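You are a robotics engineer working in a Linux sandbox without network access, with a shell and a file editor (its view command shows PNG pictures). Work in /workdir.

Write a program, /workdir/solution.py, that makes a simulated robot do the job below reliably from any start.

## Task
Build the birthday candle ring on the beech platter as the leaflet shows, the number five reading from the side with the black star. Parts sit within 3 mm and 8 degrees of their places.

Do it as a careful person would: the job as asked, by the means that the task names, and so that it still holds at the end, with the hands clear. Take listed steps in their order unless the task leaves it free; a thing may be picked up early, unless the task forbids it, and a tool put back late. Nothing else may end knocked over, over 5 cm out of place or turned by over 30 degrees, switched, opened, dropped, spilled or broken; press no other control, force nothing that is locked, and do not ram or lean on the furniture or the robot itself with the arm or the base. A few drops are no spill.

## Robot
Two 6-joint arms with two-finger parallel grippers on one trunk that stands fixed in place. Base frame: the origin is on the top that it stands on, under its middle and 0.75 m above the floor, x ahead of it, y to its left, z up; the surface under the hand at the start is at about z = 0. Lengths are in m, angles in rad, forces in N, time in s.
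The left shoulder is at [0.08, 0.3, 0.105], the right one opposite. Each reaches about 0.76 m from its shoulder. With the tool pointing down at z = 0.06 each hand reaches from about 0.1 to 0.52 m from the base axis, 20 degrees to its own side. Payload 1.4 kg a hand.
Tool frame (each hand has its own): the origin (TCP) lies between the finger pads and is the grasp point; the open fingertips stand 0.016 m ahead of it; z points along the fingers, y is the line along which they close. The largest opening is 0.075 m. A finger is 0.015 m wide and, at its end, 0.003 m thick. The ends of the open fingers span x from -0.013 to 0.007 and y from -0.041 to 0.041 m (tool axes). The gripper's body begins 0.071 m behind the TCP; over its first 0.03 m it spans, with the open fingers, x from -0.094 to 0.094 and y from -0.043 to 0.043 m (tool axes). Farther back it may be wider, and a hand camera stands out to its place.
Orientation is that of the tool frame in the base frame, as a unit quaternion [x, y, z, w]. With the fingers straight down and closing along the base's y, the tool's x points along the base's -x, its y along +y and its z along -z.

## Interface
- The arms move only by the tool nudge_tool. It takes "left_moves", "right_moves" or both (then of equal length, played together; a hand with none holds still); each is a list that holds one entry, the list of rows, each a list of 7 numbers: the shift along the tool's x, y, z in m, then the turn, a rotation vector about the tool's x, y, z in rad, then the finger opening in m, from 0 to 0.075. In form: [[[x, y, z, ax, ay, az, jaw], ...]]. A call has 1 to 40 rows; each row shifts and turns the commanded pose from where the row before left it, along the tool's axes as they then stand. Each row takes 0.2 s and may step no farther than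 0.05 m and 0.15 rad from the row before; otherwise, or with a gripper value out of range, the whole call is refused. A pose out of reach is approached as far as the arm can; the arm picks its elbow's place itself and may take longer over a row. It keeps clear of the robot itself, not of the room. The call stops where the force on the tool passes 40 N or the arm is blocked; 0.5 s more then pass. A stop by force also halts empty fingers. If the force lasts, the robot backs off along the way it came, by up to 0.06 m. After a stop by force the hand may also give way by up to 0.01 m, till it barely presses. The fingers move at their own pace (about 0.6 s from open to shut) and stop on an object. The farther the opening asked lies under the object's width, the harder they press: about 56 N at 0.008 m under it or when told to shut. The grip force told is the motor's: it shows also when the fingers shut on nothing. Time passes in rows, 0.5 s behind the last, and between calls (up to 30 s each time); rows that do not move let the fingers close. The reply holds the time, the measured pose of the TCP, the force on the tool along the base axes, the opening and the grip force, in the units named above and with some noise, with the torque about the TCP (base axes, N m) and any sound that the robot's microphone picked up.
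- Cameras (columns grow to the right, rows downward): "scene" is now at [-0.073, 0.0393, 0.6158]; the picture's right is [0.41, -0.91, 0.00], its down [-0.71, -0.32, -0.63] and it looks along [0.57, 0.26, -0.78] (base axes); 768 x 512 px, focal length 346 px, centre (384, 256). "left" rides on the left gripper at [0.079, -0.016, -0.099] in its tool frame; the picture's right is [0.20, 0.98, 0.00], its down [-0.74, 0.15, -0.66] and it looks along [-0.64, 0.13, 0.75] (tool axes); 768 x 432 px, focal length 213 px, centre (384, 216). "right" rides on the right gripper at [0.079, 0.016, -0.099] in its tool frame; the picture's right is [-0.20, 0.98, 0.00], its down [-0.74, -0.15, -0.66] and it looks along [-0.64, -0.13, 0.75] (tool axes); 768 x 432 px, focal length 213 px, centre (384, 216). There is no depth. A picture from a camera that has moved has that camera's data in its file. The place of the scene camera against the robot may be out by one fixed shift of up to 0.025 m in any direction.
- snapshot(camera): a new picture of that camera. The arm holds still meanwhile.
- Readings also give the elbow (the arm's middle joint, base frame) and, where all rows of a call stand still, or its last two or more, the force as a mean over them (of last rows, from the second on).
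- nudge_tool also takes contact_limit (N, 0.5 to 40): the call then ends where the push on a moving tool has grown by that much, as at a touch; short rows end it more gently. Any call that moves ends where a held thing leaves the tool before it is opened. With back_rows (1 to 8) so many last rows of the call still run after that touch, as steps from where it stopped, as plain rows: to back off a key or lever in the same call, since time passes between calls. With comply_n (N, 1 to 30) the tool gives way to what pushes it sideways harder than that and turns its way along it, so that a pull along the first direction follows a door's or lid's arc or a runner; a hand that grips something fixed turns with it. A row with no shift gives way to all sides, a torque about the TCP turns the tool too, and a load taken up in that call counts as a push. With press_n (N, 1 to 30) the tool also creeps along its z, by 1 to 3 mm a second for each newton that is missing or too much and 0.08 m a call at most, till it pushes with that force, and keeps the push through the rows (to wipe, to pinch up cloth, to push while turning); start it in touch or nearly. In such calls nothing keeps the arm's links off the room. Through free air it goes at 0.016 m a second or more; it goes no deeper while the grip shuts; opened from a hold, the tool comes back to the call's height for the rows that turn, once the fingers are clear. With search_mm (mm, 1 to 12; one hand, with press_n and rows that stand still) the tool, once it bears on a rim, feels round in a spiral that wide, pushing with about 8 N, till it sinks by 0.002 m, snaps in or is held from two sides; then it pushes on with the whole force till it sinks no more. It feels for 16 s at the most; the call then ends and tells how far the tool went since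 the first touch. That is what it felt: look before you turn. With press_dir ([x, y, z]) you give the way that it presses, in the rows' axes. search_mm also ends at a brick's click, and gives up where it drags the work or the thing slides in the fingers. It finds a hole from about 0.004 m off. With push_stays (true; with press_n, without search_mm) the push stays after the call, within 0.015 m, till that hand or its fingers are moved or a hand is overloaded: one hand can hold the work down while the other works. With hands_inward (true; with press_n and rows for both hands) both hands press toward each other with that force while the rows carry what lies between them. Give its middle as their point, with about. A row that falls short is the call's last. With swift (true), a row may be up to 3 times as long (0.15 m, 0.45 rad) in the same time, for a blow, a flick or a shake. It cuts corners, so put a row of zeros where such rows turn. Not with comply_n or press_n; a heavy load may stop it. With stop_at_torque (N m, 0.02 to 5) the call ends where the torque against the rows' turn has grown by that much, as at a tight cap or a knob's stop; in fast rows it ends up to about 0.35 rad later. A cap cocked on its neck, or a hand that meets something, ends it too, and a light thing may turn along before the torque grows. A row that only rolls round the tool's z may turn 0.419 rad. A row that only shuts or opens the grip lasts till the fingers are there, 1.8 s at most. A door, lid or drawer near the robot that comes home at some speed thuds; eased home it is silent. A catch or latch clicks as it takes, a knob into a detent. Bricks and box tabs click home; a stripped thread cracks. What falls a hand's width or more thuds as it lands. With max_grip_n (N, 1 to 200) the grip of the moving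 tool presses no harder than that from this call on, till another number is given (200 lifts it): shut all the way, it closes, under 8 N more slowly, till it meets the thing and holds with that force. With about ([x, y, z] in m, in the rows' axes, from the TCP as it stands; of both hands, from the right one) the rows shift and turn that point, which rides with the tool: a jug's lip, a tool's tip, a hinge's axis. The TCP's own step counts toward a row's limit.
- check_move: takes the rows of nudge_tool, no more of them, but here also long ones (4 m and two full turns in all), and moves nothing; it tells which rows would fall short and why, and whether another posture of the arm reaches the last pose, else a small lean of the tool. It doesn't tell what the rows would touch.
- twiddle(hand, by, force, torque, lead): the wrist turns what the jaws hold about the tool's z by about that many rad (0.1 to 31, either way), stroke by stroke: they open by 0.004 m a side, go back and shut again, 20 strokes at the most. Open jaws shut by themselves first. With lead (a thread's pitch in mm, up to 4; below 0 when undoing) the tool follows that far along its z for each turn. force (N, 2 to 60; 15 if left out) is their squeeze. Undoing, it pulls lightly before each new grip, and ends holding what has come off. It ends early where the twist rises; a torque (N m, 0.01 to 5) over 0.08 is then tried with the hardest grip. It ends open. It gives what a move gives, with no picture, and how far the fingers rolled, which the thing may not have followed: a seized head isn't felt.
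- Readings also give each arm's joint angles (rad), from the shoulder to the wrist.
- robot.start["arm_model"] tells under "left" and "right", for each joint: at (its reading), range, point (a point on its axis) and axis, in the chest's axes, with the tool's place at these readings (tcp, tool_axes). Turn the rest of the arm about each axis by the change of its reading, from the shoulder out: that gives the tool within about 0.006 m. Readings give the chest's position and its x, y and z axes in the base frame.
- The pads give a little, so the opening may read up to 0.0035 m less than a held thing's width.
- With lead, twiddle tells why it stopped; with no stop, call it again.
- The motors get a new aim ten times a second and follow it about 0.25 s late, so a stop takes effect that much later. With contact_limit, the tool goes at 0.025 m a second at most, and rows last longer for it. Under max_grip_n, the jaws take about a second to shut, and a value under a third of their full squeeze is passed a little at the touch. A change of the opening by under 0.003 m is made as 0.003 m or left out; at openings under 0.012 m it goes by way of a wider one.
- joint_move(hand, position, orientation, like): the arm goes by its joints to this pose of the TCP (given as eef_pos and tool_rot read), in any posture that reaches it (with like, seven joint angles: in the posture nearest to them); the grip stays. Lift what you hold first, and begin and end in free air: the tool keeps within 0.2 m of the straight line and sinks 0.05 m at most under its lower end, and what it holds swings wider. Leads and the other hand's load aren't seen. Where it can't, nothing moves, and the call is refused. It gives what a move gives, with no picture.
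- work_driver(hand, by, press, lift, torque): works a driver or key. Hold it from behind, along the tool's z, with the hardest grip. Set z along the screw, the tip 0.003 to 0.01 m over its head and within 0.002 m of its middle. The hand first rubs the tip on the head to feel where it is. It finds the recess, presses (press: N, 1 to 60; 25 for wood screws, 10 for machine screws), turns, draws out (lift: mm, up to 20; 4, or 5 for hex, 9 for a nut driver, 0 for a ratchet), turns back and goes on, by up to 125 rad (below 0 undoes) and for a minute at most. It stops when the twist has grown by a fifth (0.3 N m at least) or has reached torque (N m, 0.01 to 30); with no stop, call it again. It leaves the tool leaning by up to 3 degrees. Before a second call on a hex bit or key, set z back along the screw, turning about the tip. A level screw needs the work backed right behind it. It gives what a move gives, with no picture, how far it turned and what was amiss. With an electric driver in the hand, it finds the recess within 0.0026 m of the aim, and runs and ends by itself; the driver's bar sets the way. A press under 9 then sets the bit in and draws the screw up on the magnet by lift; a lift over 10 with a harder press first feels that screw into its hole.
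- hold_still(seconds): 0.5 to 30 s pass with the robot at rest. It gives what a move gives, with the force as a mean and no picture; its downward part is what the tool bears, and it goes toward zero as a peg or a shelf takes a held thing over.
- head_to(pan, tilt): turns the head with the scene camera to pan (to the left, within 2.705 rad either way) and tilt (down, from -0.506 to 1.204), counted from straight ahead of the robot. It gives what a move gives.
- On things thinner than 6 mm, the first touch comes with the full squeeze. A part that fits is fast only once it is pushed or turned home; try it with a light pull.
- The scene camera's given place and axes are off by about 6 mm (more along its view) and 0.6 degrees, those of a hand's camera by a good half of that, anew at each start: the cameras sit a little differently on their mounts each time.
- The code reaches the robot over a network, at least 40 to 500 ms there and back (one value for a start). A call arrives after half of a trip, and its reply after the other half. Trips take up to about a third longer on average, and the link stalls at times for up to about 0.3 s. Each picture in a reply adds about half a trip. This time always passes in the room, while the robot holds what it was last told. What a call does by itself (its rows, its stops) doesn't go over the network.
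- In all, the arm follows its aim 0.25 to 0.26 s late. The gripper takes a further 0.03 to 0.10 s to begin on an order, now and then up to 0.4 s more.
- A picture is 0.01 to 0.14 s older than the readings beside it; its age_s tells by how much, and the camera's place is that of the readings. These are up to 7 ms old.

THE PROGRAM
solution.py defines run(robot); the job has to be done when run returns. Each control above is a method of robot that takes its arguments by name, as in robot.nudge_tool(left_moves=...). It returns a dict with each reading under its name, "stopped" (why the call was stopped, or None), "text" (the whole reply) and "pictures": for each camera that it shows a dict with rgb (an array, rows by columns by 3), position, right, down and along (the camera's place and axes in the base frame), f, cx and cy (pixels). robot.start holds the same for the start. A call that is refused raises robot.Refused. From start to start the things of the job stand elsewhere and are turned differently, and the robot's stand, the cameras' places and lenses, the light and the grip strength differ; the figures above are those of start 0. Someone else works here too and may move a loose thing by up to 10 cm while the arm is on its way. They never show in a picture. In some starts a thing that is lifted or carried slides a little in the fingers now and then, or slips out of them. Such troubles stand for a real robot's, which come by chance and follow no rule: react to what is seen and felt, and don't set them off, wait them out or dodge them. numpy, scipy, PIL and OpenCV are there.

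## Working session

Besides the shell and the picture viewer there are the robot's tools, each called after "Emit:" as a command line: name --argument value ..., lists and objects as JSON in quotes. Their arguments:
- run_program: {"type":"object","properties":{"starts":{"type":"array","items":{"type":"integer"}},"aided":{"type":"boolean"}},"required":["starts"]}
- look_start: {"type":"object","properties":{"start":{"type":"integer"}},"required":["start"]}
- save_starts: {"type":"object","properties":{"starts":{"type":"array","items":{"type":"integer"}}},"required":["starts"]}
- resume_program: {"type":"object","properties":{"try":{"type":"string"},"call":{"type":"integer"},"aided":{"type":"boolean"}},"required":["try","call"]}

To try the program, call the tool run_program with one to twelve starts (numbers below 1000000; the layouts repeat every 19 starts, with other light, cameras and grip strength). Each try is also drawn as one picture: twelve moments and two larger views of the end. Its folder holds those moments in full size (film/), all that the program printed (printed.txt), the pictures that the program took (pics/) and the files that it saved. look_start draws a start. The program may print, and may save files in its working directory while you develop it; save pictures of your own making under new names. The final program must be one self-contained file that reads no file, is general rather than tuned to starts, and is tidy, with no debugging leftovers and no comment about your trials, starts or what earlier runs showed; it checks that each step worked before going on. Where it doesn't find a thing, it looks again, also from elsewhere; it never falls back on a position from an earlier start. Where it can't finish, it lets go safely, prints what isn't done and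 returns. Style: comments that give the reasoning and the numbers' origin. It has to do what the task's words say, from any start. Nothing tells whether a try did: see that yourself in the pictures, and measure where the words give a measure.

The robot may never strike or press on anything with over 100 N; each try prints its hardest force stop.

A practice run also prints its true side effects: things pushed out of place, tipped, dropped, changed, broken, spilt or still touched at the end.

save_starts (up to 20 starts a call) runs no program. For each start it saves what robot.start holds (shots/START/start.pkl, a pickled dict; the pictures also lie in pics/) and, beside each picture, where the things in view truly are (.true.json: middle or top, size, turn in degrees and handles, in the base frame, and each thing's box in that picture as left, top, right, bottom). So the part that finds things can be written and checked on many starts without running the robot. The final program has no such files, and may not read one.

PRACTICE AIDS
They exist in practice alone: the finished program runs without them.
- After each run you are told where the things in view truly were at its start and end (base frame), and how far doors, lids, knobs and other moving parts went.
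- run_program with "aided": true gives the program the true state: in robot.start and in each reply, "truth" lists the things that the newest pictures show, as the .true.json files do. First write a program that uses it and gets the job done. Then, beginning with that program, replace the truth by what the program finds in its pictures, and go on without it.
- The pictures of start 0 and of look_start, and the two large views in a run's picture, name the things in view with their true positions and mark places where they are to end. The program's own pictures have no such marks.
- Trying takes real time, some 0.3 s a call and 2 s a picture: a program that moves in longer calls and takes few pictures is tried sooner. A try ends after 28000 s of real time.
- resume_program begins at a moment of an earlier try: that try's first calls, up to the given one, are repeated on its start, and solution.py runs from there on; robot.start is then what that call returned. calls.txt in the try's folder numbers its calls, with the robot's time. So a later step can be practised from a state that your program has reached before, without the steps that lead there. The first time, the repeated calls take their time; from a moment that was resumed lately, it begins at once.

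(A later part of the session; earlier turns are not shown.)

```bash
cd /workdir; cat src/80_handling.py
```

```text
# ======================================================================================
# Taking a part and putting it in. Part, hole and fingers are measured in one picture from
# close by, so that the errors of the camera's own pose drop out.
# ======================================================================================

GRIP_FORCE, WAX_GRIP_FORCE = 60, 35   # N: a hard grip keeps a tall part from pivoting; wax gets less
SEEK_FORCE, SEAT_FORCE, FIRM_FORCE = 7, 14, 27   # N: to find the hole, to seat a part, for a tight fit (up to 25 N)
HOVER = 1.5 * MM      # over the rim: so low that the way down adds little error
CARRY_HEIGHT = 0.025  # over a part's seat: clear of the deepest hole (16 mm) and of a neighbouring quarter (18 mm)


def measure(cell, part, view):
    """Fits a loose part anew. If it isn't where it was, it is struck off."""
    if part in cell.parts:
        others, best = [body for body in cell.bodies() if body is not part], None
        for T in either_end(part.kind, part.pose):
            for reaches in ((3, 2.5), (8, 6, 4, 3)):
                trial = Part(part.kind, T)
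                support = refit(trial, [view], others, reaches).support
                if best is None or support > best[0] + 0.1:   # it takes a clearly better fit to overturn what is known
                    best = support, trial
        if best[0] > 0.45 or best[0] > 0.25 and presence(best[1], view, others)[1] > 0.4:
            part.pose = best[1].pose
            return
        cell.lose(part)
    raise Trouble(f"the {part.kind.name} isn't where it was")


def in_axes(R, shift, turning):
    """trust_of for standard deviations that are given in the axes R."""
    both = np.kron(np.eye(2), R)
    return both @ trust_of(shift, turning) @ both.T


def set_grip(arm, T):
    arm.held.pose, arm.grip = T, inv(arm.tool) @ T


def fit_held(cell, arm, view, shift, pivot, reaches, standing=False):
    """Fits the held part. The flat pads centre it and square it; it can only shift between them
    (by about `shift` mm) and pivot about their closing line (by about `pivot` degrees)."""
    spot, hold = pose(arm.plan.spot), arm.plan.hold
    free = step_to(spot, arm.grip @ hold @ spot) * (1, 0, 1, 0, 1, 0)
    centre = arm.tool @ nudged(spot, free)
    pinched = Part(arm.held.kind, centre @ inv(hold @ spot))
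    points, directions = view.edges_of(pinched, [body for body in cell.bodies() if body is not arm.held], 1.5)
    trust = in_axes(arm.tool[:3, :3], (shift, 0.3, shift), (0.4, pivot, 0.4))
    trust[2, 2] += standing / (0.2 * MM) ** 2
    # Neighbouring edge points err alike, so a picture is worth about 25 of them.
    fit = Fit([(view, points, directions)], centre, centre, trust * max(len(points) / 25, 1), reaches)
    fit.pose = fit.pose @ inv(hold @ spot)
    return fit


def measure_held(cell, arm, view, standing=False):
    """One camera tells distance badly. So the grip is measured well only while the part stands at a known
    height; in the air it is merely trimmed, unless the part has clearly slid between the pads."""
    fit = fit_held(cell, arm, view, *((1, 1, (3,) + FINE) if standing else (0.2, 0.3, FINE[1:])), standing)
    slid = fit_held(cell, arm, view, 8, 20, COARSE + FINE, standing)
    if slid.support > fit.support + 0.12:
        fit = slid
    if fit.support > 0.25:
        set_grip(arm, fit.pose)


def measure_carrier(cell, place, view):
    """Fits the platter, and then the quarter or cup that the part goes into."""
    if place.on is None:
        return
    if not cell.track_platter([view]):
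        raise Trouble("the platter isn't where it was")
    if place.on.part is None:
        raise Trouble(f"the {place.on.name} isn't in its place")
    if place.on.part is not cell.platter:
        cell.track(place.on.part, [view], (0.5, FINE[1:]))


def grasp(cell, plan, tool):
    """Goes down from over the part to this pose of the tool, closes, and measures how the part sits in the hand."""
    arm, part, start = plan.arm, plan.part, plan.part.pose
    arm.settle(shifted(tool, way_out(tool, part.kind, start)), 1.5 * MM)
    arm.feel(tool)
    arm.settle(tool, 0.8 * MM)
    arm.shut(WAX_GRIP_FORCE if part.kind is CANDLE else GRIP_FORCE)
    if not -4.5 * MM < arm.gap - plan.width < 2.5 * MM:
        arm.open(plan.width + PLAY)
        arm.slide(shifted(tool, way_out(tool, part.kind, start)))
        raise Trouble(f"the fingers didn't close on the {part.kind.name} as they should")
    arm.held, arm.plan, arm.jaw = part, plan, plan.width
    set_grip(arm, start)
    view = cell.look(arm)
    set_grip(arm, start)   # anew, as the picture has told better where the tool is
    measure_held(cell, arm, view, standing=True)


def take(cell, plan):
    arm, part, kind = plan.arm, plan.part, plan.part.kind
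    cell.turn_to(arm)
    part.pose, arm.jaw, arm.target = plan.start, plan.width + PLAY, plan.start @ plan.hold
    arm.travel(arm.joints(shifted(arm.target, way_out(arm.target, kind, part.pose))), arm.joints(arm.target))
    measure(cell, part, cell.look(arm))
    moved, tool = step_to(plan.start, part.pose), part.pose @ plan.hold
    if cell.lost or size(moved[:3]) > 6 * MM or size(moved[3:]) > 10 * DEG or \
            tool_costs(arm, tool[None], arm.jaw, kind, part.pose, cell.obstacles(part), LAST_SLACK)[0] == np.inf:
        raise Trouble("things lie otherwise than they seemed")
    plan.start = part.pose
    grasp(cell, plan, tool)
    if arm.slide(shifted(arm.tool, CARRY_HEIGHT * UP), 0.006):
        raise Trouble(f"the {kind.name} doesn't come up")


def best_spin(cell, arm, place):
    """The cost and pose of the held part's best way to stand in the place, with the grip as it truly is."""
    poses = place.pose @ place.kind.spins
    costs = tool_costs(arm, poses @ inv(arm.grip), arm.jaw + PLAY, place.kind, poses[0], cell.obstacles(), LAST_SLACK)
    return costs.min(), poses[costs.argmin()]


def seen_pose(cell, part, guesses, views, least_support):
    """Where the pictures show a part that should stand in its hole at one of the guesses; None if they
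    don't, or show it upside down."""
    others, trust = [body for body in cell.bodies() if body is not part], trust_of((0.3, 0.3, 3), (1, 1, 4))
    fits = [max((fit_part(Part(part.kind, T), views, others, trust, (4, 3) + FINE) for T in poses), key=lambda fit: fit.support)
            for poses in zip(*(either_end(part.kind, T) for T in guesses))]
    if fits[0].support > max(least_support, fits[-1].support - 0.03):
        floor = min(T[2, 3] for T in guesses)   # it can't be lower than that, though one picture may make it seem so
        return shifted(fits[0].pose, max(floor - fits[0].pose[2, 3], 0) * UP)


class Insertion:
    """Puts the held part in a place."""

    def __init__(self, cell, arm, place):
        self.cell, self.arm, self.place, self.part, self.spin = cell, arm, place, arm.held, None

    @property
    def home(self):
        return self.place.kind.alike(self.place.pose, self.spin)

    @property
    def height(self):
        return self.part.pose[2, 3] - self.home[2, 3]

    def tool_at(self, height, aside=np.zeros(3)):
        return shifted(self.home, height * UP + aside) @ inv(self.arm.grip)

    def feet(self):
        """The two ends of what has to go in, in the tool's frame."""
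        half = self.part.shape.high[1] / 2 * (self.part.kind.turns == 1)
        return apply(self.arm.grip, np.array([(0, half, 0), (0, -half, 0)]))

    def look(self):
        view = self.cell.look(self.arm)
        measure_held(self.cell, self.arm, view)
        measure_carrier(self.cell, self.place, view)

    def approach(self):
        """To just over the rim, by way of a stop higher up that shows whether the part has slid on the way.
        A quarter comes down 4 mm outside its place, as there are only 2 mm between it and its neighbours."""
        arm = self.arm
        aside = self.place.pose[:3, 0] * 4 * MM * (self.place.kind in QUARTERS and self.place.depth > 0)
        for _ in range(3):
            cost, self.spin = best_spin(self.cell, arm, self.place)
            if cost == np.inf:
                raise Trouble(f"the {self.part.kind.name} can't be put down as it is held")
            arm.target = self.tool_at(0)
            arm.travel(arm.joints(self.tool_at(CARRY_HEIGHT, aside)), arm.joints(arm.target))
            grip = arm.grip
            self.look()
            slid = step_to(grip, arm.grip)
            if size(slid[:3]) < 2 * MM and size(slid[3:]) < 3 * DEG:
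                break
        arm.settle(self.tool_at(CARRY_HEIGHT, aside), 1 * MM, self.feet())
        arm.feel(self.tool_at(self.place.depth + 2 * HOVER, aside))

    def aim(self, aside):
        """Moves and looks in turn until the picture shows the foot over the hole, which has about 0.4 mm of
        play. A small move is good to about as much."""
        for _ in range(3):
            self.arm.settle(self.tool_at(self.place.depth + HOVER, aside), 0.35 * MM, self.feet())
            self.look()
            if self.arm.miss(self.tool_at(self.height, aside), self.feet()) < (0.55 if self.place.depth else 2) * MM:
                return

    @property
    def has_entered(self):
        """A foot that is thought to be up to 3 mm in may still stand on the rim."""
        return self.height < max(self.place.depth - 4 * MM, 2.5 * MM)

    def sink(self, force):
        """Presses down until the part sinks no more."""
        for _ in range(4):
            before = self.height
            self.arm.press(force, 6)
            if self.height < 0 or before - self.height < 0.7 * MM:
                return

    def learn_from_rim(self):
        """While the foot stands on the rim, its height is known. That settles what one camera tells badly,
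        the distance: the part is shifted along the line of sight to that height and fitted there."""
        arm, small = self.arm, self.part.kind not in QUARTERS   # perspective does this for the big quarters
        view = self.cell.look(arm)
        measure_carrier(self.cell, self.place, view)
        if small:
            sight = self.part.pose[:3, 3] - view.eye
            set_grip(arm, shifted(self.part.pose, sight * np.clip(self.place.depth - self.height, -4 * MM, 4 * MM) / sight[2]))
        measure_held(self.cell, arm, view, standing=small)

    def drive_home(self):
        """Presses harder on a part that has entered, and returns that force. The wrist is soft, so a tipped
        hand also pushes sideways: it presses no harder than needed."""
        tipped, force = tilt_of(self.arm.tool) < 155 * DEG, SEEK_FORCE
        for harder in (SEAT_FORCE,) if tipped else (SEAT_FORCE, FIRM_FORCE):
            if self.height > 1 * MM or force == SEEK_FORCE and not tipped:
                force = harder
                self.sink(force)
        return force

    def push(self, insist):
        """Presses down, gently until the part has entered; returns whether it has.
        insist: with a good aim, press harder on the rim as well."""
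        force = SEEK_FORCE
        self.sink(force)
        if self.place.depth and not self.has_entered:
            self.learn_from_rim()
            if insist and self.arm.miss(self.tool_at(self.height), self.feet()) < 0.6 * MM:
                force = SEAT_FORCE
                self.sink(force)
        if self.place.depth and self.has_entered:
            force = max(force, self.drive_home())
        self.arm.ease(force)
        return self.has_entered and self.arm.miss(self.tool_at(self.height), self.feet()) < 5 * MM   # else it slid off

    def lift_to(self, height):
        self.arm.slide(shifted(self.arm.tool, (height - self.height) * UP), 0.004)

    def run(self):
        over_hole = False
        for attempt in range(10):
            try:
                if not over_hole:
                    self.approach()
                # If true aim doesn't do it, the aim goes round the hole in a widening spiral.
                self.aim(0.4 * MM * np.sqrt(max(attempt - 2, 0)) * turn(2, 2.4 * attempt)[:, 0])
            except Contact:
                if attempt > 2:
                    raise
                over_hole = False
                self.lift_to(CARRY_HEIGHT + 5 * MM)
                continue
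            if self.push(attempt > 2) or not self.place.depth:
                return self.release()
            over_hole = not self.has_entered
            self.lift_to(self.place.depth + HOVER if over_hole else CARRY_HEIGHT)
        raise Trouble(f"the {self.part.kind.name} doesn't go in")

    def release(self):
        """Lets go, draws back and sees whether the part stands in the place; if that isn't sure, it is struck
        off. A part that has jammed half way squares itself when let go, and is taken again and pressed home."""
        cell, arm, place, part = self.cell, self.arm, self.place, self.part
        try:
            for attempt in range(3):
                proud = self.height if self.height > 2 * MM else 0
                arm.open(arm.jaw + PLAY)
                part.pose = self.home
                arm.slide(shifted(arm.tool, way_out(arm.tool, part.kind, shifted(part.pose, proud * UP))), 0.008)
                view = cell.look(arm)
                if place not in cell.places:
                    return measure(cell, part, view)
                measure_carrier(cell, place, view)
                part.pose = self.home
                # From close by, a seated part has a support of 0.6 or more; chance likenesses stay under 0.5.
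                seen = seen_pose(cell, part, [shifted(self.home, h * UP) for h in {0, proud / 2, proud}], [view], 0.5)
                if part not in cell.parts or seen is None:
                    break
                if place.takes(seen):
                    part.pose = fit_part(part, [view], cell.bodies(), trust_of((0.7, 0.7, 0.1), (0.2, 0.2, 3)), FINE).pose
                    place.part, part.place = part, place
                    return
                if attempt == 2 or seen[2, 3] < self.home[2, 3] + 1.5 * MM:
                    break
                part.pose = seen
                grasp(cell, arm.plan, seen @ inv(arm.grip))
                self.sink(SEEK_FORCE)
                arm.ease(self.drive_home())
            raise Trouble("it isn't seen to stand as it should")
        except Trouble:
            if not arm.held:
                cell.lose(part)
            raise


def let_go(cell, arm):
    """Frees a hand after trouble: a held part goes back to where it was or to another resting place,
    and failing that is set down just where it is."""
    part = arm.held
    if part:
        places = [(0, resting_place(part.kind, arm.plan.start))] + resting_places(cell, part, cell.obstacles())
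        for _, place in sorted(((cost + best_spin(cell, arm, place)[0], place) for cost, place in places), key=lambda p: p[0])[:3]:
            if arm.held:
                with suppress(Trouble):
                    arm.rise()
                    Insertion(cell, arm, place).run()
    if arm.held:
        with suppress(Trouble):
            arm.press(SEEK_FORCE, 30)
            arm.ease(SEEK_FORCE)
        cell.lose(part)
    if arm.squeezing:
        arm.open(arm.jaw + PLAY)
    arm.rise()


# ======================================================================================
# The job
# ======================================================================================

def cheapest(cell, parts, place, without=(), **options):
    plans = [plan_move(cell, part, place, cell.obstacles(part, *without), **options) for part in parts]
    return min((plan for plan in plans if plan), key=lambda plan: plan.cost, default=None)


def choose(cell, place):
    """The next move toward filling the place: of the handiest part of its kind, or of a part that is in the way."""
    loose = [part for part in cell.parts if not part.place]
    skin = apply(place.pose, place.kind.skin)
    blocking = [part for part in loose if part.distance(skin, 0.01).min() < 2 * MM]
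    fitting = [part for part in loose if part.kind is place.kind and all(other is part for other in blocking)]
    plan = cheapest(cell, fitting, place, detours=False)
    if not plan or plan.cost > 2 * REGRASP_COST + 1:
        plan = cheapest(cell, fitting, place) or cheapest(cell, fitting, place, slack=MORE_SLACK)
    if not plan and not blocking:   # the fewest of the nearest parts without which there would be a way
        ends = [place.pose[:3, 3]] + [part.middle for part in fitting]
        near = sorted((part for part in loose if part not in fitting), key=lambda part: size(ends - part.middle).min())
        blocking = next((near[:count][::-1] for count in (1, 2, 3, 4)
                         if cheapest(cell, fitting, place, near[:count], slack=MORE_SLACK)), [])
    for part in blocking:
        plan = plan or cheapest(cell, [part], None) or cheapest(cell, [part], None, slack=MORE_SLACK)
    if not plan:
        for part in fitting + blocking:   # they may lie otherwise than they seem
            cell.lose(part)
        raise Trouble(f"the hands can't get at the {place.kind.name}")
    return plan


def fill(cell, place):
    """One attempt at one move toward filling the place."""
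    cell.working.target = np.eye(4)
    try:
        if cell.lost or not any(part.kind is place.kind and not part.place for part in cell.parts):
            return cell.search()
        plan = choose(cell, place)
        take(cell, plan)
        Insertion(cell, plan.arm, plan.place).run()
    except Trouble as trouble:
        print(f"{place.name}: {trouble}")
        cell.working.mishaps.append((cell.working.target, trouble.penalty))
        let_go(cell, cell.working)


def inspect(cell):
    """Looks at the finished ring from three sides and strikes off what isn't seen in its place."""
    cell.working.rise()
    views = cell.look_round(cell.working, 1.0 * (size((GROUND - cell.platter.middle)[:, :2]) < 0.12), 3)
    if not cell.track_platter(views):
        raise Trouble("the ring can't be checked")
    for place in cell.places:
        if place.part:
            seen = seen_pose(cell, place.part, [place.part.pose], views, 0.35)
            if seen is None or not place.takes(seen):
                cell.lose(place.part)


def build(cell):
    """Fills the places in their order, going back to any whose part has come out again."""
    attempts = {place: 0 for place in cell.places}
    cell.find_kit()
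    while True:
        if all(place.part for place in cell.places):
            inspect(cell)
        place = next((place for place in cell.places if not place.part), None)
        if place is None or attempts[place] == 12:
            return
        attempts[place] += 1
        fill(cell, place)
```

```bash
cd /workdir; cat src/40_vision.py src/20_shapes.py
```

```text
# ======================================================================================
# Pictures. Poses are measured by sliding a model's edges onto the picture's edges. That
# is good to a fraction of a pixel, and a pixel is 0.6 mm at the fingertips.
# ======================================================================================

def camera_of(picture):
    u, _, v = np.linalg.svd(np.array([picture["right"], picture["down"], picture["along"]]).T)
    return pose(picture["position"], u @ v)


class View:
    """A picture, its camera's pose and what the robot hides in it: the arms' balls and, for a
    hand's camera, that hand (mount: the camera in the tool's frame, gap: between its fingers)."""

    def __init__(self, picture, camera, balls=np.zeros((0, 4)), mount=None, gap=OPEN):
        self.rgb, self.f, self.centre = picture["rgb"], picture["f"], np.array([picture["cx"], picture["cy"]]) - 0.5
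        self.camera, self.balls, self.mount, self.gap = camera, balls, mount, gap
        smooth = cv2.GaussianBlur(self.rgb.astype(np.float32), (0, 0), 0.6)
        grey = smooth.mean(2, keepdims=True)
        self.image = grey + np.float32(1.8) * (smooth - grey)   # colour counts for more than shading
        # The lens's blur, from how much steeper the strongest edges are than after a blur of 2 pixels;
        # 1 is the usual lens, for which they are 2.8 times as steep.
        steep, soft = (np.hypot(*np.gradient(g)) for g in (grey[..., 0], cv2.GaussianBlur(grey, (0, 0), 1.9)))
        ratio = np.median((cv2.dilate(steep, np.ones((3, 3))) / (soft + 1e-3))[soft >= np.percentile(soft, 98)])
        self.blur = float(np.sqrt((2.8 ** 2 - 1) / (np.clip(ratio, 1.8, 3.2) ** 2 - 1)))

    @property
    def eye(self):
        return self.camera[:3, 3]

    def project(self, points):
        local = (points - self.eye) @ self.camera[:3, :3]
        return self.centre + self.f * local[..., :2] / np.maximum(local[..., 2:], 1e-4)

    def rays(self, pixels):
        flat = (pixels - self.centre) / self.f
        return np.concatenate([flat, np.ones_like(flat[..., :1])], -1) @ self.camera[:3, :3].T

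    def inside(self, pixels):
        return ((pixels > 3) & (pixels < np.array(self.rgb.shape[1::-1]) - 4)).all(-1)

    def shows(self, points, bodies=()):
        """Which points are in the picture, and hidden neither by the robot nor by one of the bodies."""
        shown = self.inside(self.project(points))
        ways, centres = points[shown] - self.eye, self.balls[:, :3] - self.eye
        along = np.clip(unit(ways) @ centres.T, 0, size(ways)[:, None])
        nearest = (centres ** 2).sum(1) - 2 * along * (unit(ways) @ centres.T) + along ** 2
        shown[shown] = (nearest > self.balls[:, 3] ** 2).all(1)
        if self.mount is not None:
            eye, local = self.mount[:3, 3], apply(self.mount @ inv(self.camera), points[shown])
            hidden = PALM_HULL.blocks(eye, local, 0)
            for side in (1, -1):
                flip, out = np.array([1, side, 1]), np.array([0, self.gap / 2, 0])
                for hull in FINGER_HULLS:
                    hidden |= hull.blocks(eye * flip - out, local * flip - out, 1.2 * MM)
            shown[shown] = ~hidden
        for body in bodies:
            if shown.any():
                shown[shown] = ~body.blocks(self.eye, points[shown])
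        return shown

    def edges_of(self, body, others, spacing=2):
        """Points, `spacing` pixels apart, and directions of the body's edges that can be seen."""
        shape = body.shape
        towards = apply(inv(body.pose), self.eye) - shape.points
        first, second = (towards * shape.first).sum(1) > 0, (towards * shape.second).sum(1) > 0
        k = np.flatnonzero((first != second) | (first & second & shape.corner))
        points = apply(body.pose, shape.points[k])
        cells = (np.clip(self.project(points), -9, 999) // spacing).astype(int)
        _, single = np.unique(cells @ (1, 1024), return_index=True)
        single = single[self.shows(points[single], [body, *(b for b in others if b is not body)])]
        return points[single], shape.directions[k[single]] @ body.pose[:3, :3].T

    def sample(self, image, pixels):
        columns, rows = np.moveaxis(pixels.astype(np.float32), -1, 0)
        return cv2.remap(image, columns, rows, cv2.INTER_LINEAR, borderMode=cv2.BORDER_REPLICATE)

    def match(self, points, directions, reach):
        """For each model edge: how many pixels aside the picture's likeliest edge lies (within about
        `reach`), how clear it is (0 to 1), and the pixels that the model's edge moves for each metre."""
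        pixels = self.project(points)
        along = unit(self.project(points + 1e-4 * directions) - pixels)
        across = along[:, ::-1] * (1, -1)
        steps = np.arange(-np.ceil(2 * reach) - 1, np.ceil(2 * reach) + 1.1, 0.5)
        lines = pixels[:, None] + steps[:, None] * across[:, None]
        profile = sum(self.sample(self.image, lines + k * along[:, None]) for k in (-1, 0, 1)) / 3
        slope = size(profile[:, 2:] - profile[:, :-2])
        peaks = (slope[:, 1:-1] >= slope[:, :-2]) & (slope[:, 1:-1] > slope[:, 2:])
        merit = peaks * np.sqrt(slope[:, 1:-1]) * np.exp(-0.5 * (steps[2:-2] / reach) ** 2)
        row, k = np.arange(len(points)), merit.argmax(1) + 1
        before, top, after = slope[row, k - 1], slope[row, k], slope[row, k + 1]
        offsets = steps[k + 1] + np.clip(0.25 * (before - after) / np.minimum(before - 2 * top + after, -1e-6), -0.3, 0.3)
        # Grain and noise give slopes of up to 4 % of the brightness a pixel, clear edges 19 % and more.
        clear = np.clip((self.blur * top / (profile[row, k + 1].mean(1) + 25) - 0.04) / 0.15, 0, 1) * peaks.any(1)
        local = (points - self.eye) @ self.camera[:3, :3]
        rates = np.c_[across, -(across * local[:, :2]).sum(1) / local[:, 2]] * self.f / local[:, 2:]
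        return offsets, clear, rates @ self.camera[:3, :3].T


class Fit:
    """Moves a rigid set of edges from `start` until they lie on the pictures' edges.
    sights: (view, points, directions), as the edges stand at `start`.
    guess, trust: the pose expected and its inverse covariance (for steps as in `nudged`).
    reaches: the search widths in pixels, one for each round.
    Gives pose, support (the share of the edges that found a clear match), count and information."""

    def __init__(self, sights, start, guess, trust, reaches):
        sights = [sight for sight in sights if len(sight[1])]
        self.pose, self.support, self.information = start, 0.0, np.zeros((6, 6))
        self.count = sum(len(points) for _, points, _ in sights)
        for reach in reaches if sights else ():
            moved, rows = self.pose @ inv(start), []
            for view, points, directions in sights:
                points = apply(moved, points)
                offsets, clear, rates = view.match(points, directions @ moved[:3, :3].T, reach)
                rows.append(np.c_[rates, np.cross(points - self.pose[:3, 3], rates), offsets, clear])
            rows = np.vstack(rows)
            J, offsets, clear = rows[:, :6], rows[:, 6], rows[:, 7]
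            pull, weights = trust @ step_to(self.pose, guess), clear
            for _ in range(5):   # matches that disagree with the rest lose their weight
                self.information = (J.T * weights) @ J * (2 / reach) ** 2
                step = np.linalg.solve(self.information + trust, J.T @ (weights * offsets) * (2 / reach) ** 2 + pull)
                misses = offsets - J @ step
                weights = clear / (1 + (misses / (0.4 * reach)) ** 2) ** 2
            self.pose = nudged(self.pose, step)
            self.support = float(np.mean(clear * np.exp(-0.5 * (misses / 0.6) ** 2)))


def trust_of(shift, turning):
    """Inverse covariance from standard deviations: mm along and degrees about the three axes."""
    return np.diag(np.r_[np.broadcast_to(shift, 3) * MM, np.broadcast_to(turning, 3) * DEG] ** -2.0)


COARSE, FINE = (10, 8, 6, 4, 3), (2.5, 2, 1.5, 1.5)


def landmarks(platter):
    """Two sets of pairs of points: inside and outside the board's rim; beside and on the star and the slot."""
    loop = BOARD.shape.prisms[0].loops[0]
    rim, side = along_loop(loop, 0.025)
    inward = unit(np.roll(loop, -1, 0) - loop)[side, ::-1] * (-1, 1)
    across = [(np.c_[rim + d * inward, np.full(len(rim), BOARD_TOP * MM)], np.c_[rim - d * inward, np.zeros(len(rim))])
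              for d in (2 * MM, 7 * MM, 18 * MM)]
    dark = np.repeat([(*STAR.mean(0), PLATTER_TOP), (0, 0, SLOT_TOP)], 6, axis=0)
    beside = dark + np.array([(*on_ring(a, 20), 0) for a in range(0, 720, 60)])
    return np.concatenate(across, 1), apply(platter.pose, np.array([beside, dark]) * MM)


def likely_cameras(view, platter, covariance, rng):
    """Poses, best first, under which the board's rim parts yellowish wood from grey and star and slot fall
    on black. That works from 40 pixels off, where the edges alone would lock onto the wrong neighbours."""
    rgb = np.log(cv2.GaussianBlur(view.rgb.astype(np.float32), (0, 0), 1.5) + 20)
    cues = [rgb[..., 1] - rgb[..., 2], rgb.mean(2) / 2]
    steps, root = np.zeros((1, 6)), np.linalg.cholesky(covariance)
    for spread in (1.5, 0.7, 0.5, 0.3, 0.2, 0.1):   # each round scatters about the best of the round before
        steps = steps[rng.integers(0, min(len(steps), 40), 800)] + spread * rng.normal(size=(800, 6))
        moves = steps @ root.T
        cameras = pose(view.eye + moves[:, :3], Rotation.from_rotvec(moves[:, 3:]).as_matrix() @ view.camera[:3, :3])
        merit = -0.25 * (steps ** 2).sum(1)
        for cue, pairs in zip(cues, landmarks(platter)):
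            local = np.array([apply(inv(cameras), points) for points in pairs])
            pixels = view.centre + view.f * local[..., :2] / np.maximum(local[..., 2:], 1e-4)
            contrast = np.clip(view.sample(cue, pixels[0]) - view.sample(cue, pixels[1]), -0.3, 0.3)
            merit += (contrast * view.inside(pixels).all(0)).sum(1)
        order = np.argsort(-merit)
        steps = steps[order]
    return cameras[order]


def locate_camera(view, marks, bodies, covariance, good_enough):
    """Corrects the view's camera by the edges of the marks (board, platter, parts), which the bodies may hide;
    covariance is that of its present pose. Starts afresh from other likely poses until the support is good
    enough. Returns the best Fit."""
    guess, trust, rng = view.camera, np.linalg.inv(covariance), np.random.default_rng(0)

    def fitted(camera, spacing, *searches):
        view.camera = camera
        edges = [np.vstack(column) for column in zip(*(view.edges_of(mark, bodies, spacing) for mark in marks))]
        # Fit moves the edges, so the camera's prior and result are turned round.
        fit = max((Fit([(view, *edges)], camera, camera @ inv(guess) @ camera, trust, reaches) for reaches in searches),
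                  key=lambda fit: fit.support)
        fit.pose, view.camera = camera @ inv(fit.pose) @ camera, guess
        return fit

    best = fitted(guess, 5, *(COARSE[k:] + FINE[1:3] for k in (0, 2, 4)))   # each width has its own false matches
    for _ in range(3):
        if best.support < good_enough:
            starts = likely_cameras(view, marks[1], covariance, rng)[:40:10]
            best = max(best, *(fitted(start, 5, COARSE[2:] + FINE[1:3]) for start in starts), key=lambda fit: fit.support)
    best = fitted(best.pose, 3, FINE)
    view.camera = best.pose
    return best


def finger_edges(mount, gap):
    """Points and directions, in the tool's frame, of the fingers' outlines as their camera sees them."""
    points, directions = [], []
    for side in (1, -1):
        lines = [[(FINGER_FRONT, thick, z) for z, _, thick in FINGER[[0, 2, 3]]]]
        if gap / 2 - side * mount[1, 3] > 0.006:   # the camera looks onto this finger's pad
            lines.append([(FINGER_FRONT, 0, 15.9), (-4.7, 0, 15.9), (-18.5, 0, 0), (-36.8, 1.35, -20), (-53.3, 2.5, -38)])
        for line in lines:
            line = (np.array(line) * MM + (0, gap / 2, 0)) * (1, side, 1)
            for a, b in zip(line, line[1:]):
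                points.append(a + np.linspace(0.12, 0.88, 8)[:, None] * (b - a))
                directions.append(np.tile(unit(b - a), (8, 1)))
    return np.vstack(points), np.vstack(directions)


# ======================================================================================
# Shapes. Every solid is a union of prisms (flat outlines pulled along their z). One
# distance map per outline serves for hiding edges, for silhouettes and for clearances.
# ======================================================================================

def circle(radius, x=0.0, y=0.0, start=0.0, end=360.0):
    count = int(max(40, 1.2 * radius) * abs(end - start) / 360) + 1
    a = np.radians(np.linspace(start, end, count, endpoint=abs(end - start) < 360))
    return np.c_[x + radius * np.cos(a), y + radius * np.sin(a)]


def box(x0, x1, y0, y1):
    return np.array([[x0, y0], [x1, y0], [x1, y1], [x0, y1]], float)


def along_loop(loop, spacing):
    """Evenly spaced points round a closed outline, and the number of the side that each lies on."""
    sides = np.roll(loop, -1, 0) - loop
    ends = np.cumsum(size(sides))
    run = np.arange(spacing / 2, ends[-1], spacing)
    k = np.searchsorted(ends, run)
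    return loop[k] + sides[k] + unit(sides[k]) * (run - ends[k])[:, None], k


class Prism:
    """Outline, holes and heights are given in mm. sharp: which edges show in pictures.
    rounded: how far from bottom and top the edges show, where these are rounded off."""

    MARGIN = 0.02

    def __init__(self, outline, z0, z1, paint="wood", holes=(), frame=np.eye(4), sharp="top sides bottom", rounded=(0, 0)):
        self.loops = [self._wound(np.array(outline) * MM, 1)] + [self._wound(np.array(h) * MM, -1) for h in holes]
        self.low = np.r_[self.loops[0].min(0), z0 * MM]
        self.high = np.r_[self.loops[0].max(0), z1 * MM]
        self.paint, self.frame, self.to_local, self.sharp = paint, frame, inv(frame), sharp
        self.rims = (z0 + rounded[0]) * MM, (z1 - rounded[1]) * MM
        self.box = np.sort(apply(frame, np.array([self.low, self.high])), 0)
        self.cell = 0.25 * MM if (self.high - self.low).max() < 0.25 else 0.5 * MM
        self.corner = self.low[:2] - self.MARGIN
        inside = np.zeros(np.ceil((self.high[:2] + self.MARGIN - self.corner) / self.cell).astype(int)[::-1], np.uint8)
        cv2.fillPoly(inside, [np.round((p - self.corner) / self.cell * 16).astype(np.int32) for p in self.loops], 1, shift=4)
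        away, deep = (cv2.distanceTransform(m, cv2.DIST_L2, 5) for m in (1 - inside, inside))
        self.map = (away - deep + inside) * np.float32(self.cell)

    @staticmethod
    def _wound(loop, sense):
        following = np.roll(loop, -1, 0)
        area = (loop[:, 0] * following[:, 1] - loop[:, 1] * following[:, 0]).sum()
        return loop if area * sense > 0 else loop[::-1]

    def outline_distance(self, p):
        cells = (p[..., :2] - self.corner) / self.cell
        clipped = np.clip(cells, 0, np.array(self.map.shape[::-1]) - 1)
        index = (clipped + 0.5).astype(int)
        return self.map[index[..., 1], index[..., 0]] + np.abs(cells - clipped).max(-1) * self.cell

    def distance(self, points):
        p = apply(self.to_local, points)
        a, b = self.outline_distance(p), np.maximum(self.low[2] - p[..., 2], p[..., 2] - self.high[2])
        return np.where((a > 0) & (b > 0), np.hypot(a, b), np.maximum(a, b))

    def blocks(self, eye, points, skin):
        """Which of the lines from the eye to the points run deeper than skin through the prism."""
        eye, ways = apply(self.to_local, eye), apply(self.to_local, points)
        ways -= eye
        ways[np.abs(ways) < 1e-9] = 1e-9
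        low, high = np.r_[self.low[:2], self.rims[0]] + skin, np.r_[self.high[:2], self.rims[1]] - skin
        t0, t1 = (low - eye) / ways, (high - eye) / ways
        enter, leave = np.maximum(np.minimum(t0, t1).max(1), 0), np.minimum(np.maximum(t0, t1).min(1), 1)
        hit = (enter < leave) & (high[2] > low[2])
        if hit.any():
            t = enter[hit, None] + (leave - enter)[hit, None] * np.linspace(0, 1, 14)
            hit[hit] = self.outline_distance(eye + t[..., None] * ways[hit, None]).min(1) < -skin
        return hit

    def skin(self, spacing):
        """Points all over the surface."""
        rims = [along_loop(loop, spacing)[0] for loop in self.loops] + [self.loops[0][::len(self.loops[0]) // 16 + 1]]
        grid = np.mgrid[self.low[0]:self.high[0]:spacing, self.low[1]:self.high[1]:spacing].reshape(2, -1).T
        heights = np.linspace(self.low[2], self.high[2], int((self.high[2] - self.low[2]) / spacing) + 2)
        layers = [(np.vstack(rims), heights), (grid[self.outline_distance(grid) < 0], heights[[0, -1]])]
        return apply(self.frame, np.vstack([np.c_[flat, np.full(len(flat), z)] for flat, zs in layers for z in zs]))

    def edges(self, spacing):
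        """Rows of: point, direction, the normals of the two faces that meet there, 1 if they meet at a corner."""
        rows = []

        def add(points, direction, first, second, corner):
            columns = np.broadcast_arrays(points, direction, first, second)
            rows.append(np.c_[np.hstack(columns), np.full(len(points), corner)])

        z0, z1 = self.rims
        for loop in self.loops:
            along = unit(np.c_[np.roll(loop, -1, 0) - loop, np.zeros(len(loop))])
            outward = np.cross(along, UP)
            flat, k = along_loop(loop, spacing)
            points = np.c_[flat, np.zeros(len(k))]
            if "top" in self.sharp:
                add(points + z1 * UP, along[k], UP, outward[k], 1)
            if "bottom" in self.sharp:
                add(points + z0 * UP, along[k], -UP, outward[k], 1)
            heights = np.arange(z0 + spacing / 2, z1, spacing)[:, None]
            for k, bend in enumerate(np.cross(np.roll(along, 1, 0), along)[:, 2]):
                if "sides" in self.sharp and bend > 0 and len(heights):
                    add(np.r_[loop[k], 0] + heights * UP, UP, outward[k - 1], outward[k], bend > 0.65)
        rows = np.vstack(rows) if rows else np.zeros((0, 13))
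        rows[:, :12] = (rows[:, :12].reshape(-1, 3) @ self.frame[:3, :3].T).reshape(-1, 12)
        rows[:, :3] += self.frame[:3, 3]
        return rows


class Cone(Prism):
    """A candle's tip. Its edges are the cone's; as a solid it counts as a thin core."""

    def __init__(self, radius, z0, z1, paint):
        super().__init__(circle(radius / 4), z0, z1, paint)
        self.foot = np.insert(circle(radius), 2, z0, axis=1) * MM

    def edges(self, spacing):
        ways = self.high * UP - self.foot
        normals = unit(np.cross(ways, np.roll(ways, -1, 0)))
        return np.vstack([np.c_[self.foot + t * ways, unit(ways), np.roll(normals, 1, 0), normals, 0 * ways[:, 0]]
                          for t in np.linspace(0.1, 0.65, 6)])


class Shape:
    def __init__(self, prisms, spacing=1 * MM):
        self.prisms = prisms
        rows = []
        for prism in prisms:
            edges = prism.edges(spacing)
            probe = edges[:, :3] + 0.3 * MM * (edges[:, 6:9] + edges[:, 9:12])
            for other in prisms:  # an edge inside a neighbour, or flush with it, doesn't show
                if other is not prism:
                    keep = other.distance(probe) > 0.38 * MM
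                    edges, probe = edges[keep], probe[keep]
            rows.append(edges)
        rows = np.vstack(rows)
        self.points, self.directions, self.first, self.second = (rows[:, k:k + 3] for k in (0, 3, 6, 9))
        self.corner = rows[:, 12] > 0
        self.low, self.high = np.min([p.box[0] for p in prisms], 0), np.max([p.box[1] for p in prisms], 0)
        self.middle, self.radius = (self.low + self.high) / 2, size(self.high - self.low) / 2

    def distance(self, points, far=1.0):
        """Distances from the surface (negative inside); those over `far` are not worked out."""
        distances = np.full(len(points), far)
        for prism in self.prisms:
            near = ((points > prism.box[0] - far) & (points < prism.box[1] + far)).all(1)
            distances[near] = np.minimum(distances[near], prism.distance(points[near]))
        return distances

    def blocks(self, eye, points, skin=0.35 * MM):
        ways = unit(points - eye)
        near = np.flatnonzero(size(np.cross(self.middle - eye, ways)) < self.radius + abs(skin))
        hidden = np.zeros(len(points), bool)
        for prism in self.prisms:
            if len(near):
                hit = prism.blocks(eye, points[near], skin)
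                hidden[near[hit]] = True
                near = near[~hit]
        return hidden


class Hull:
    """A convex solid through the given corners (mm)."""

    def __init__(self, corners):
        self.planes = np.unique(ConvexHull(np.array(corners) * MM).equations.round(6), axis=0)

    def blocks(self, eye, points, margin):
        outside = self.planes[:, :3] @ eye + self.planes[:, 3] - margin
        rates = (points - eye) @ self.planes[:, :3].T
        crossing = -outside / np.where(np.abs(rates) < 1e-9, 1e-9, rates)
        enter, leave = np.where(rates < 0, crossing, 0).max(1), np.where(rates >= 0, crossing, 1).min(1)
        return enter < np.minimum(leave, 1)


class Body:
    """A shape that stands somewhere."""

    def __init__(self, shape, T):
        self.shape, self.pose = shape, T

    @property
    def middle(self):
        return apply(self.pose, self.shape.middle)

    def distance(self, points, far=1.0):
        return self.shape.distance(apply(inv(self.pose), points), far)

    def blocks(self, eye, points):
        to_local = inv(self.pose)
        return self.shape.blocks(apply(to_local, eye), apply(to_local, points))
```

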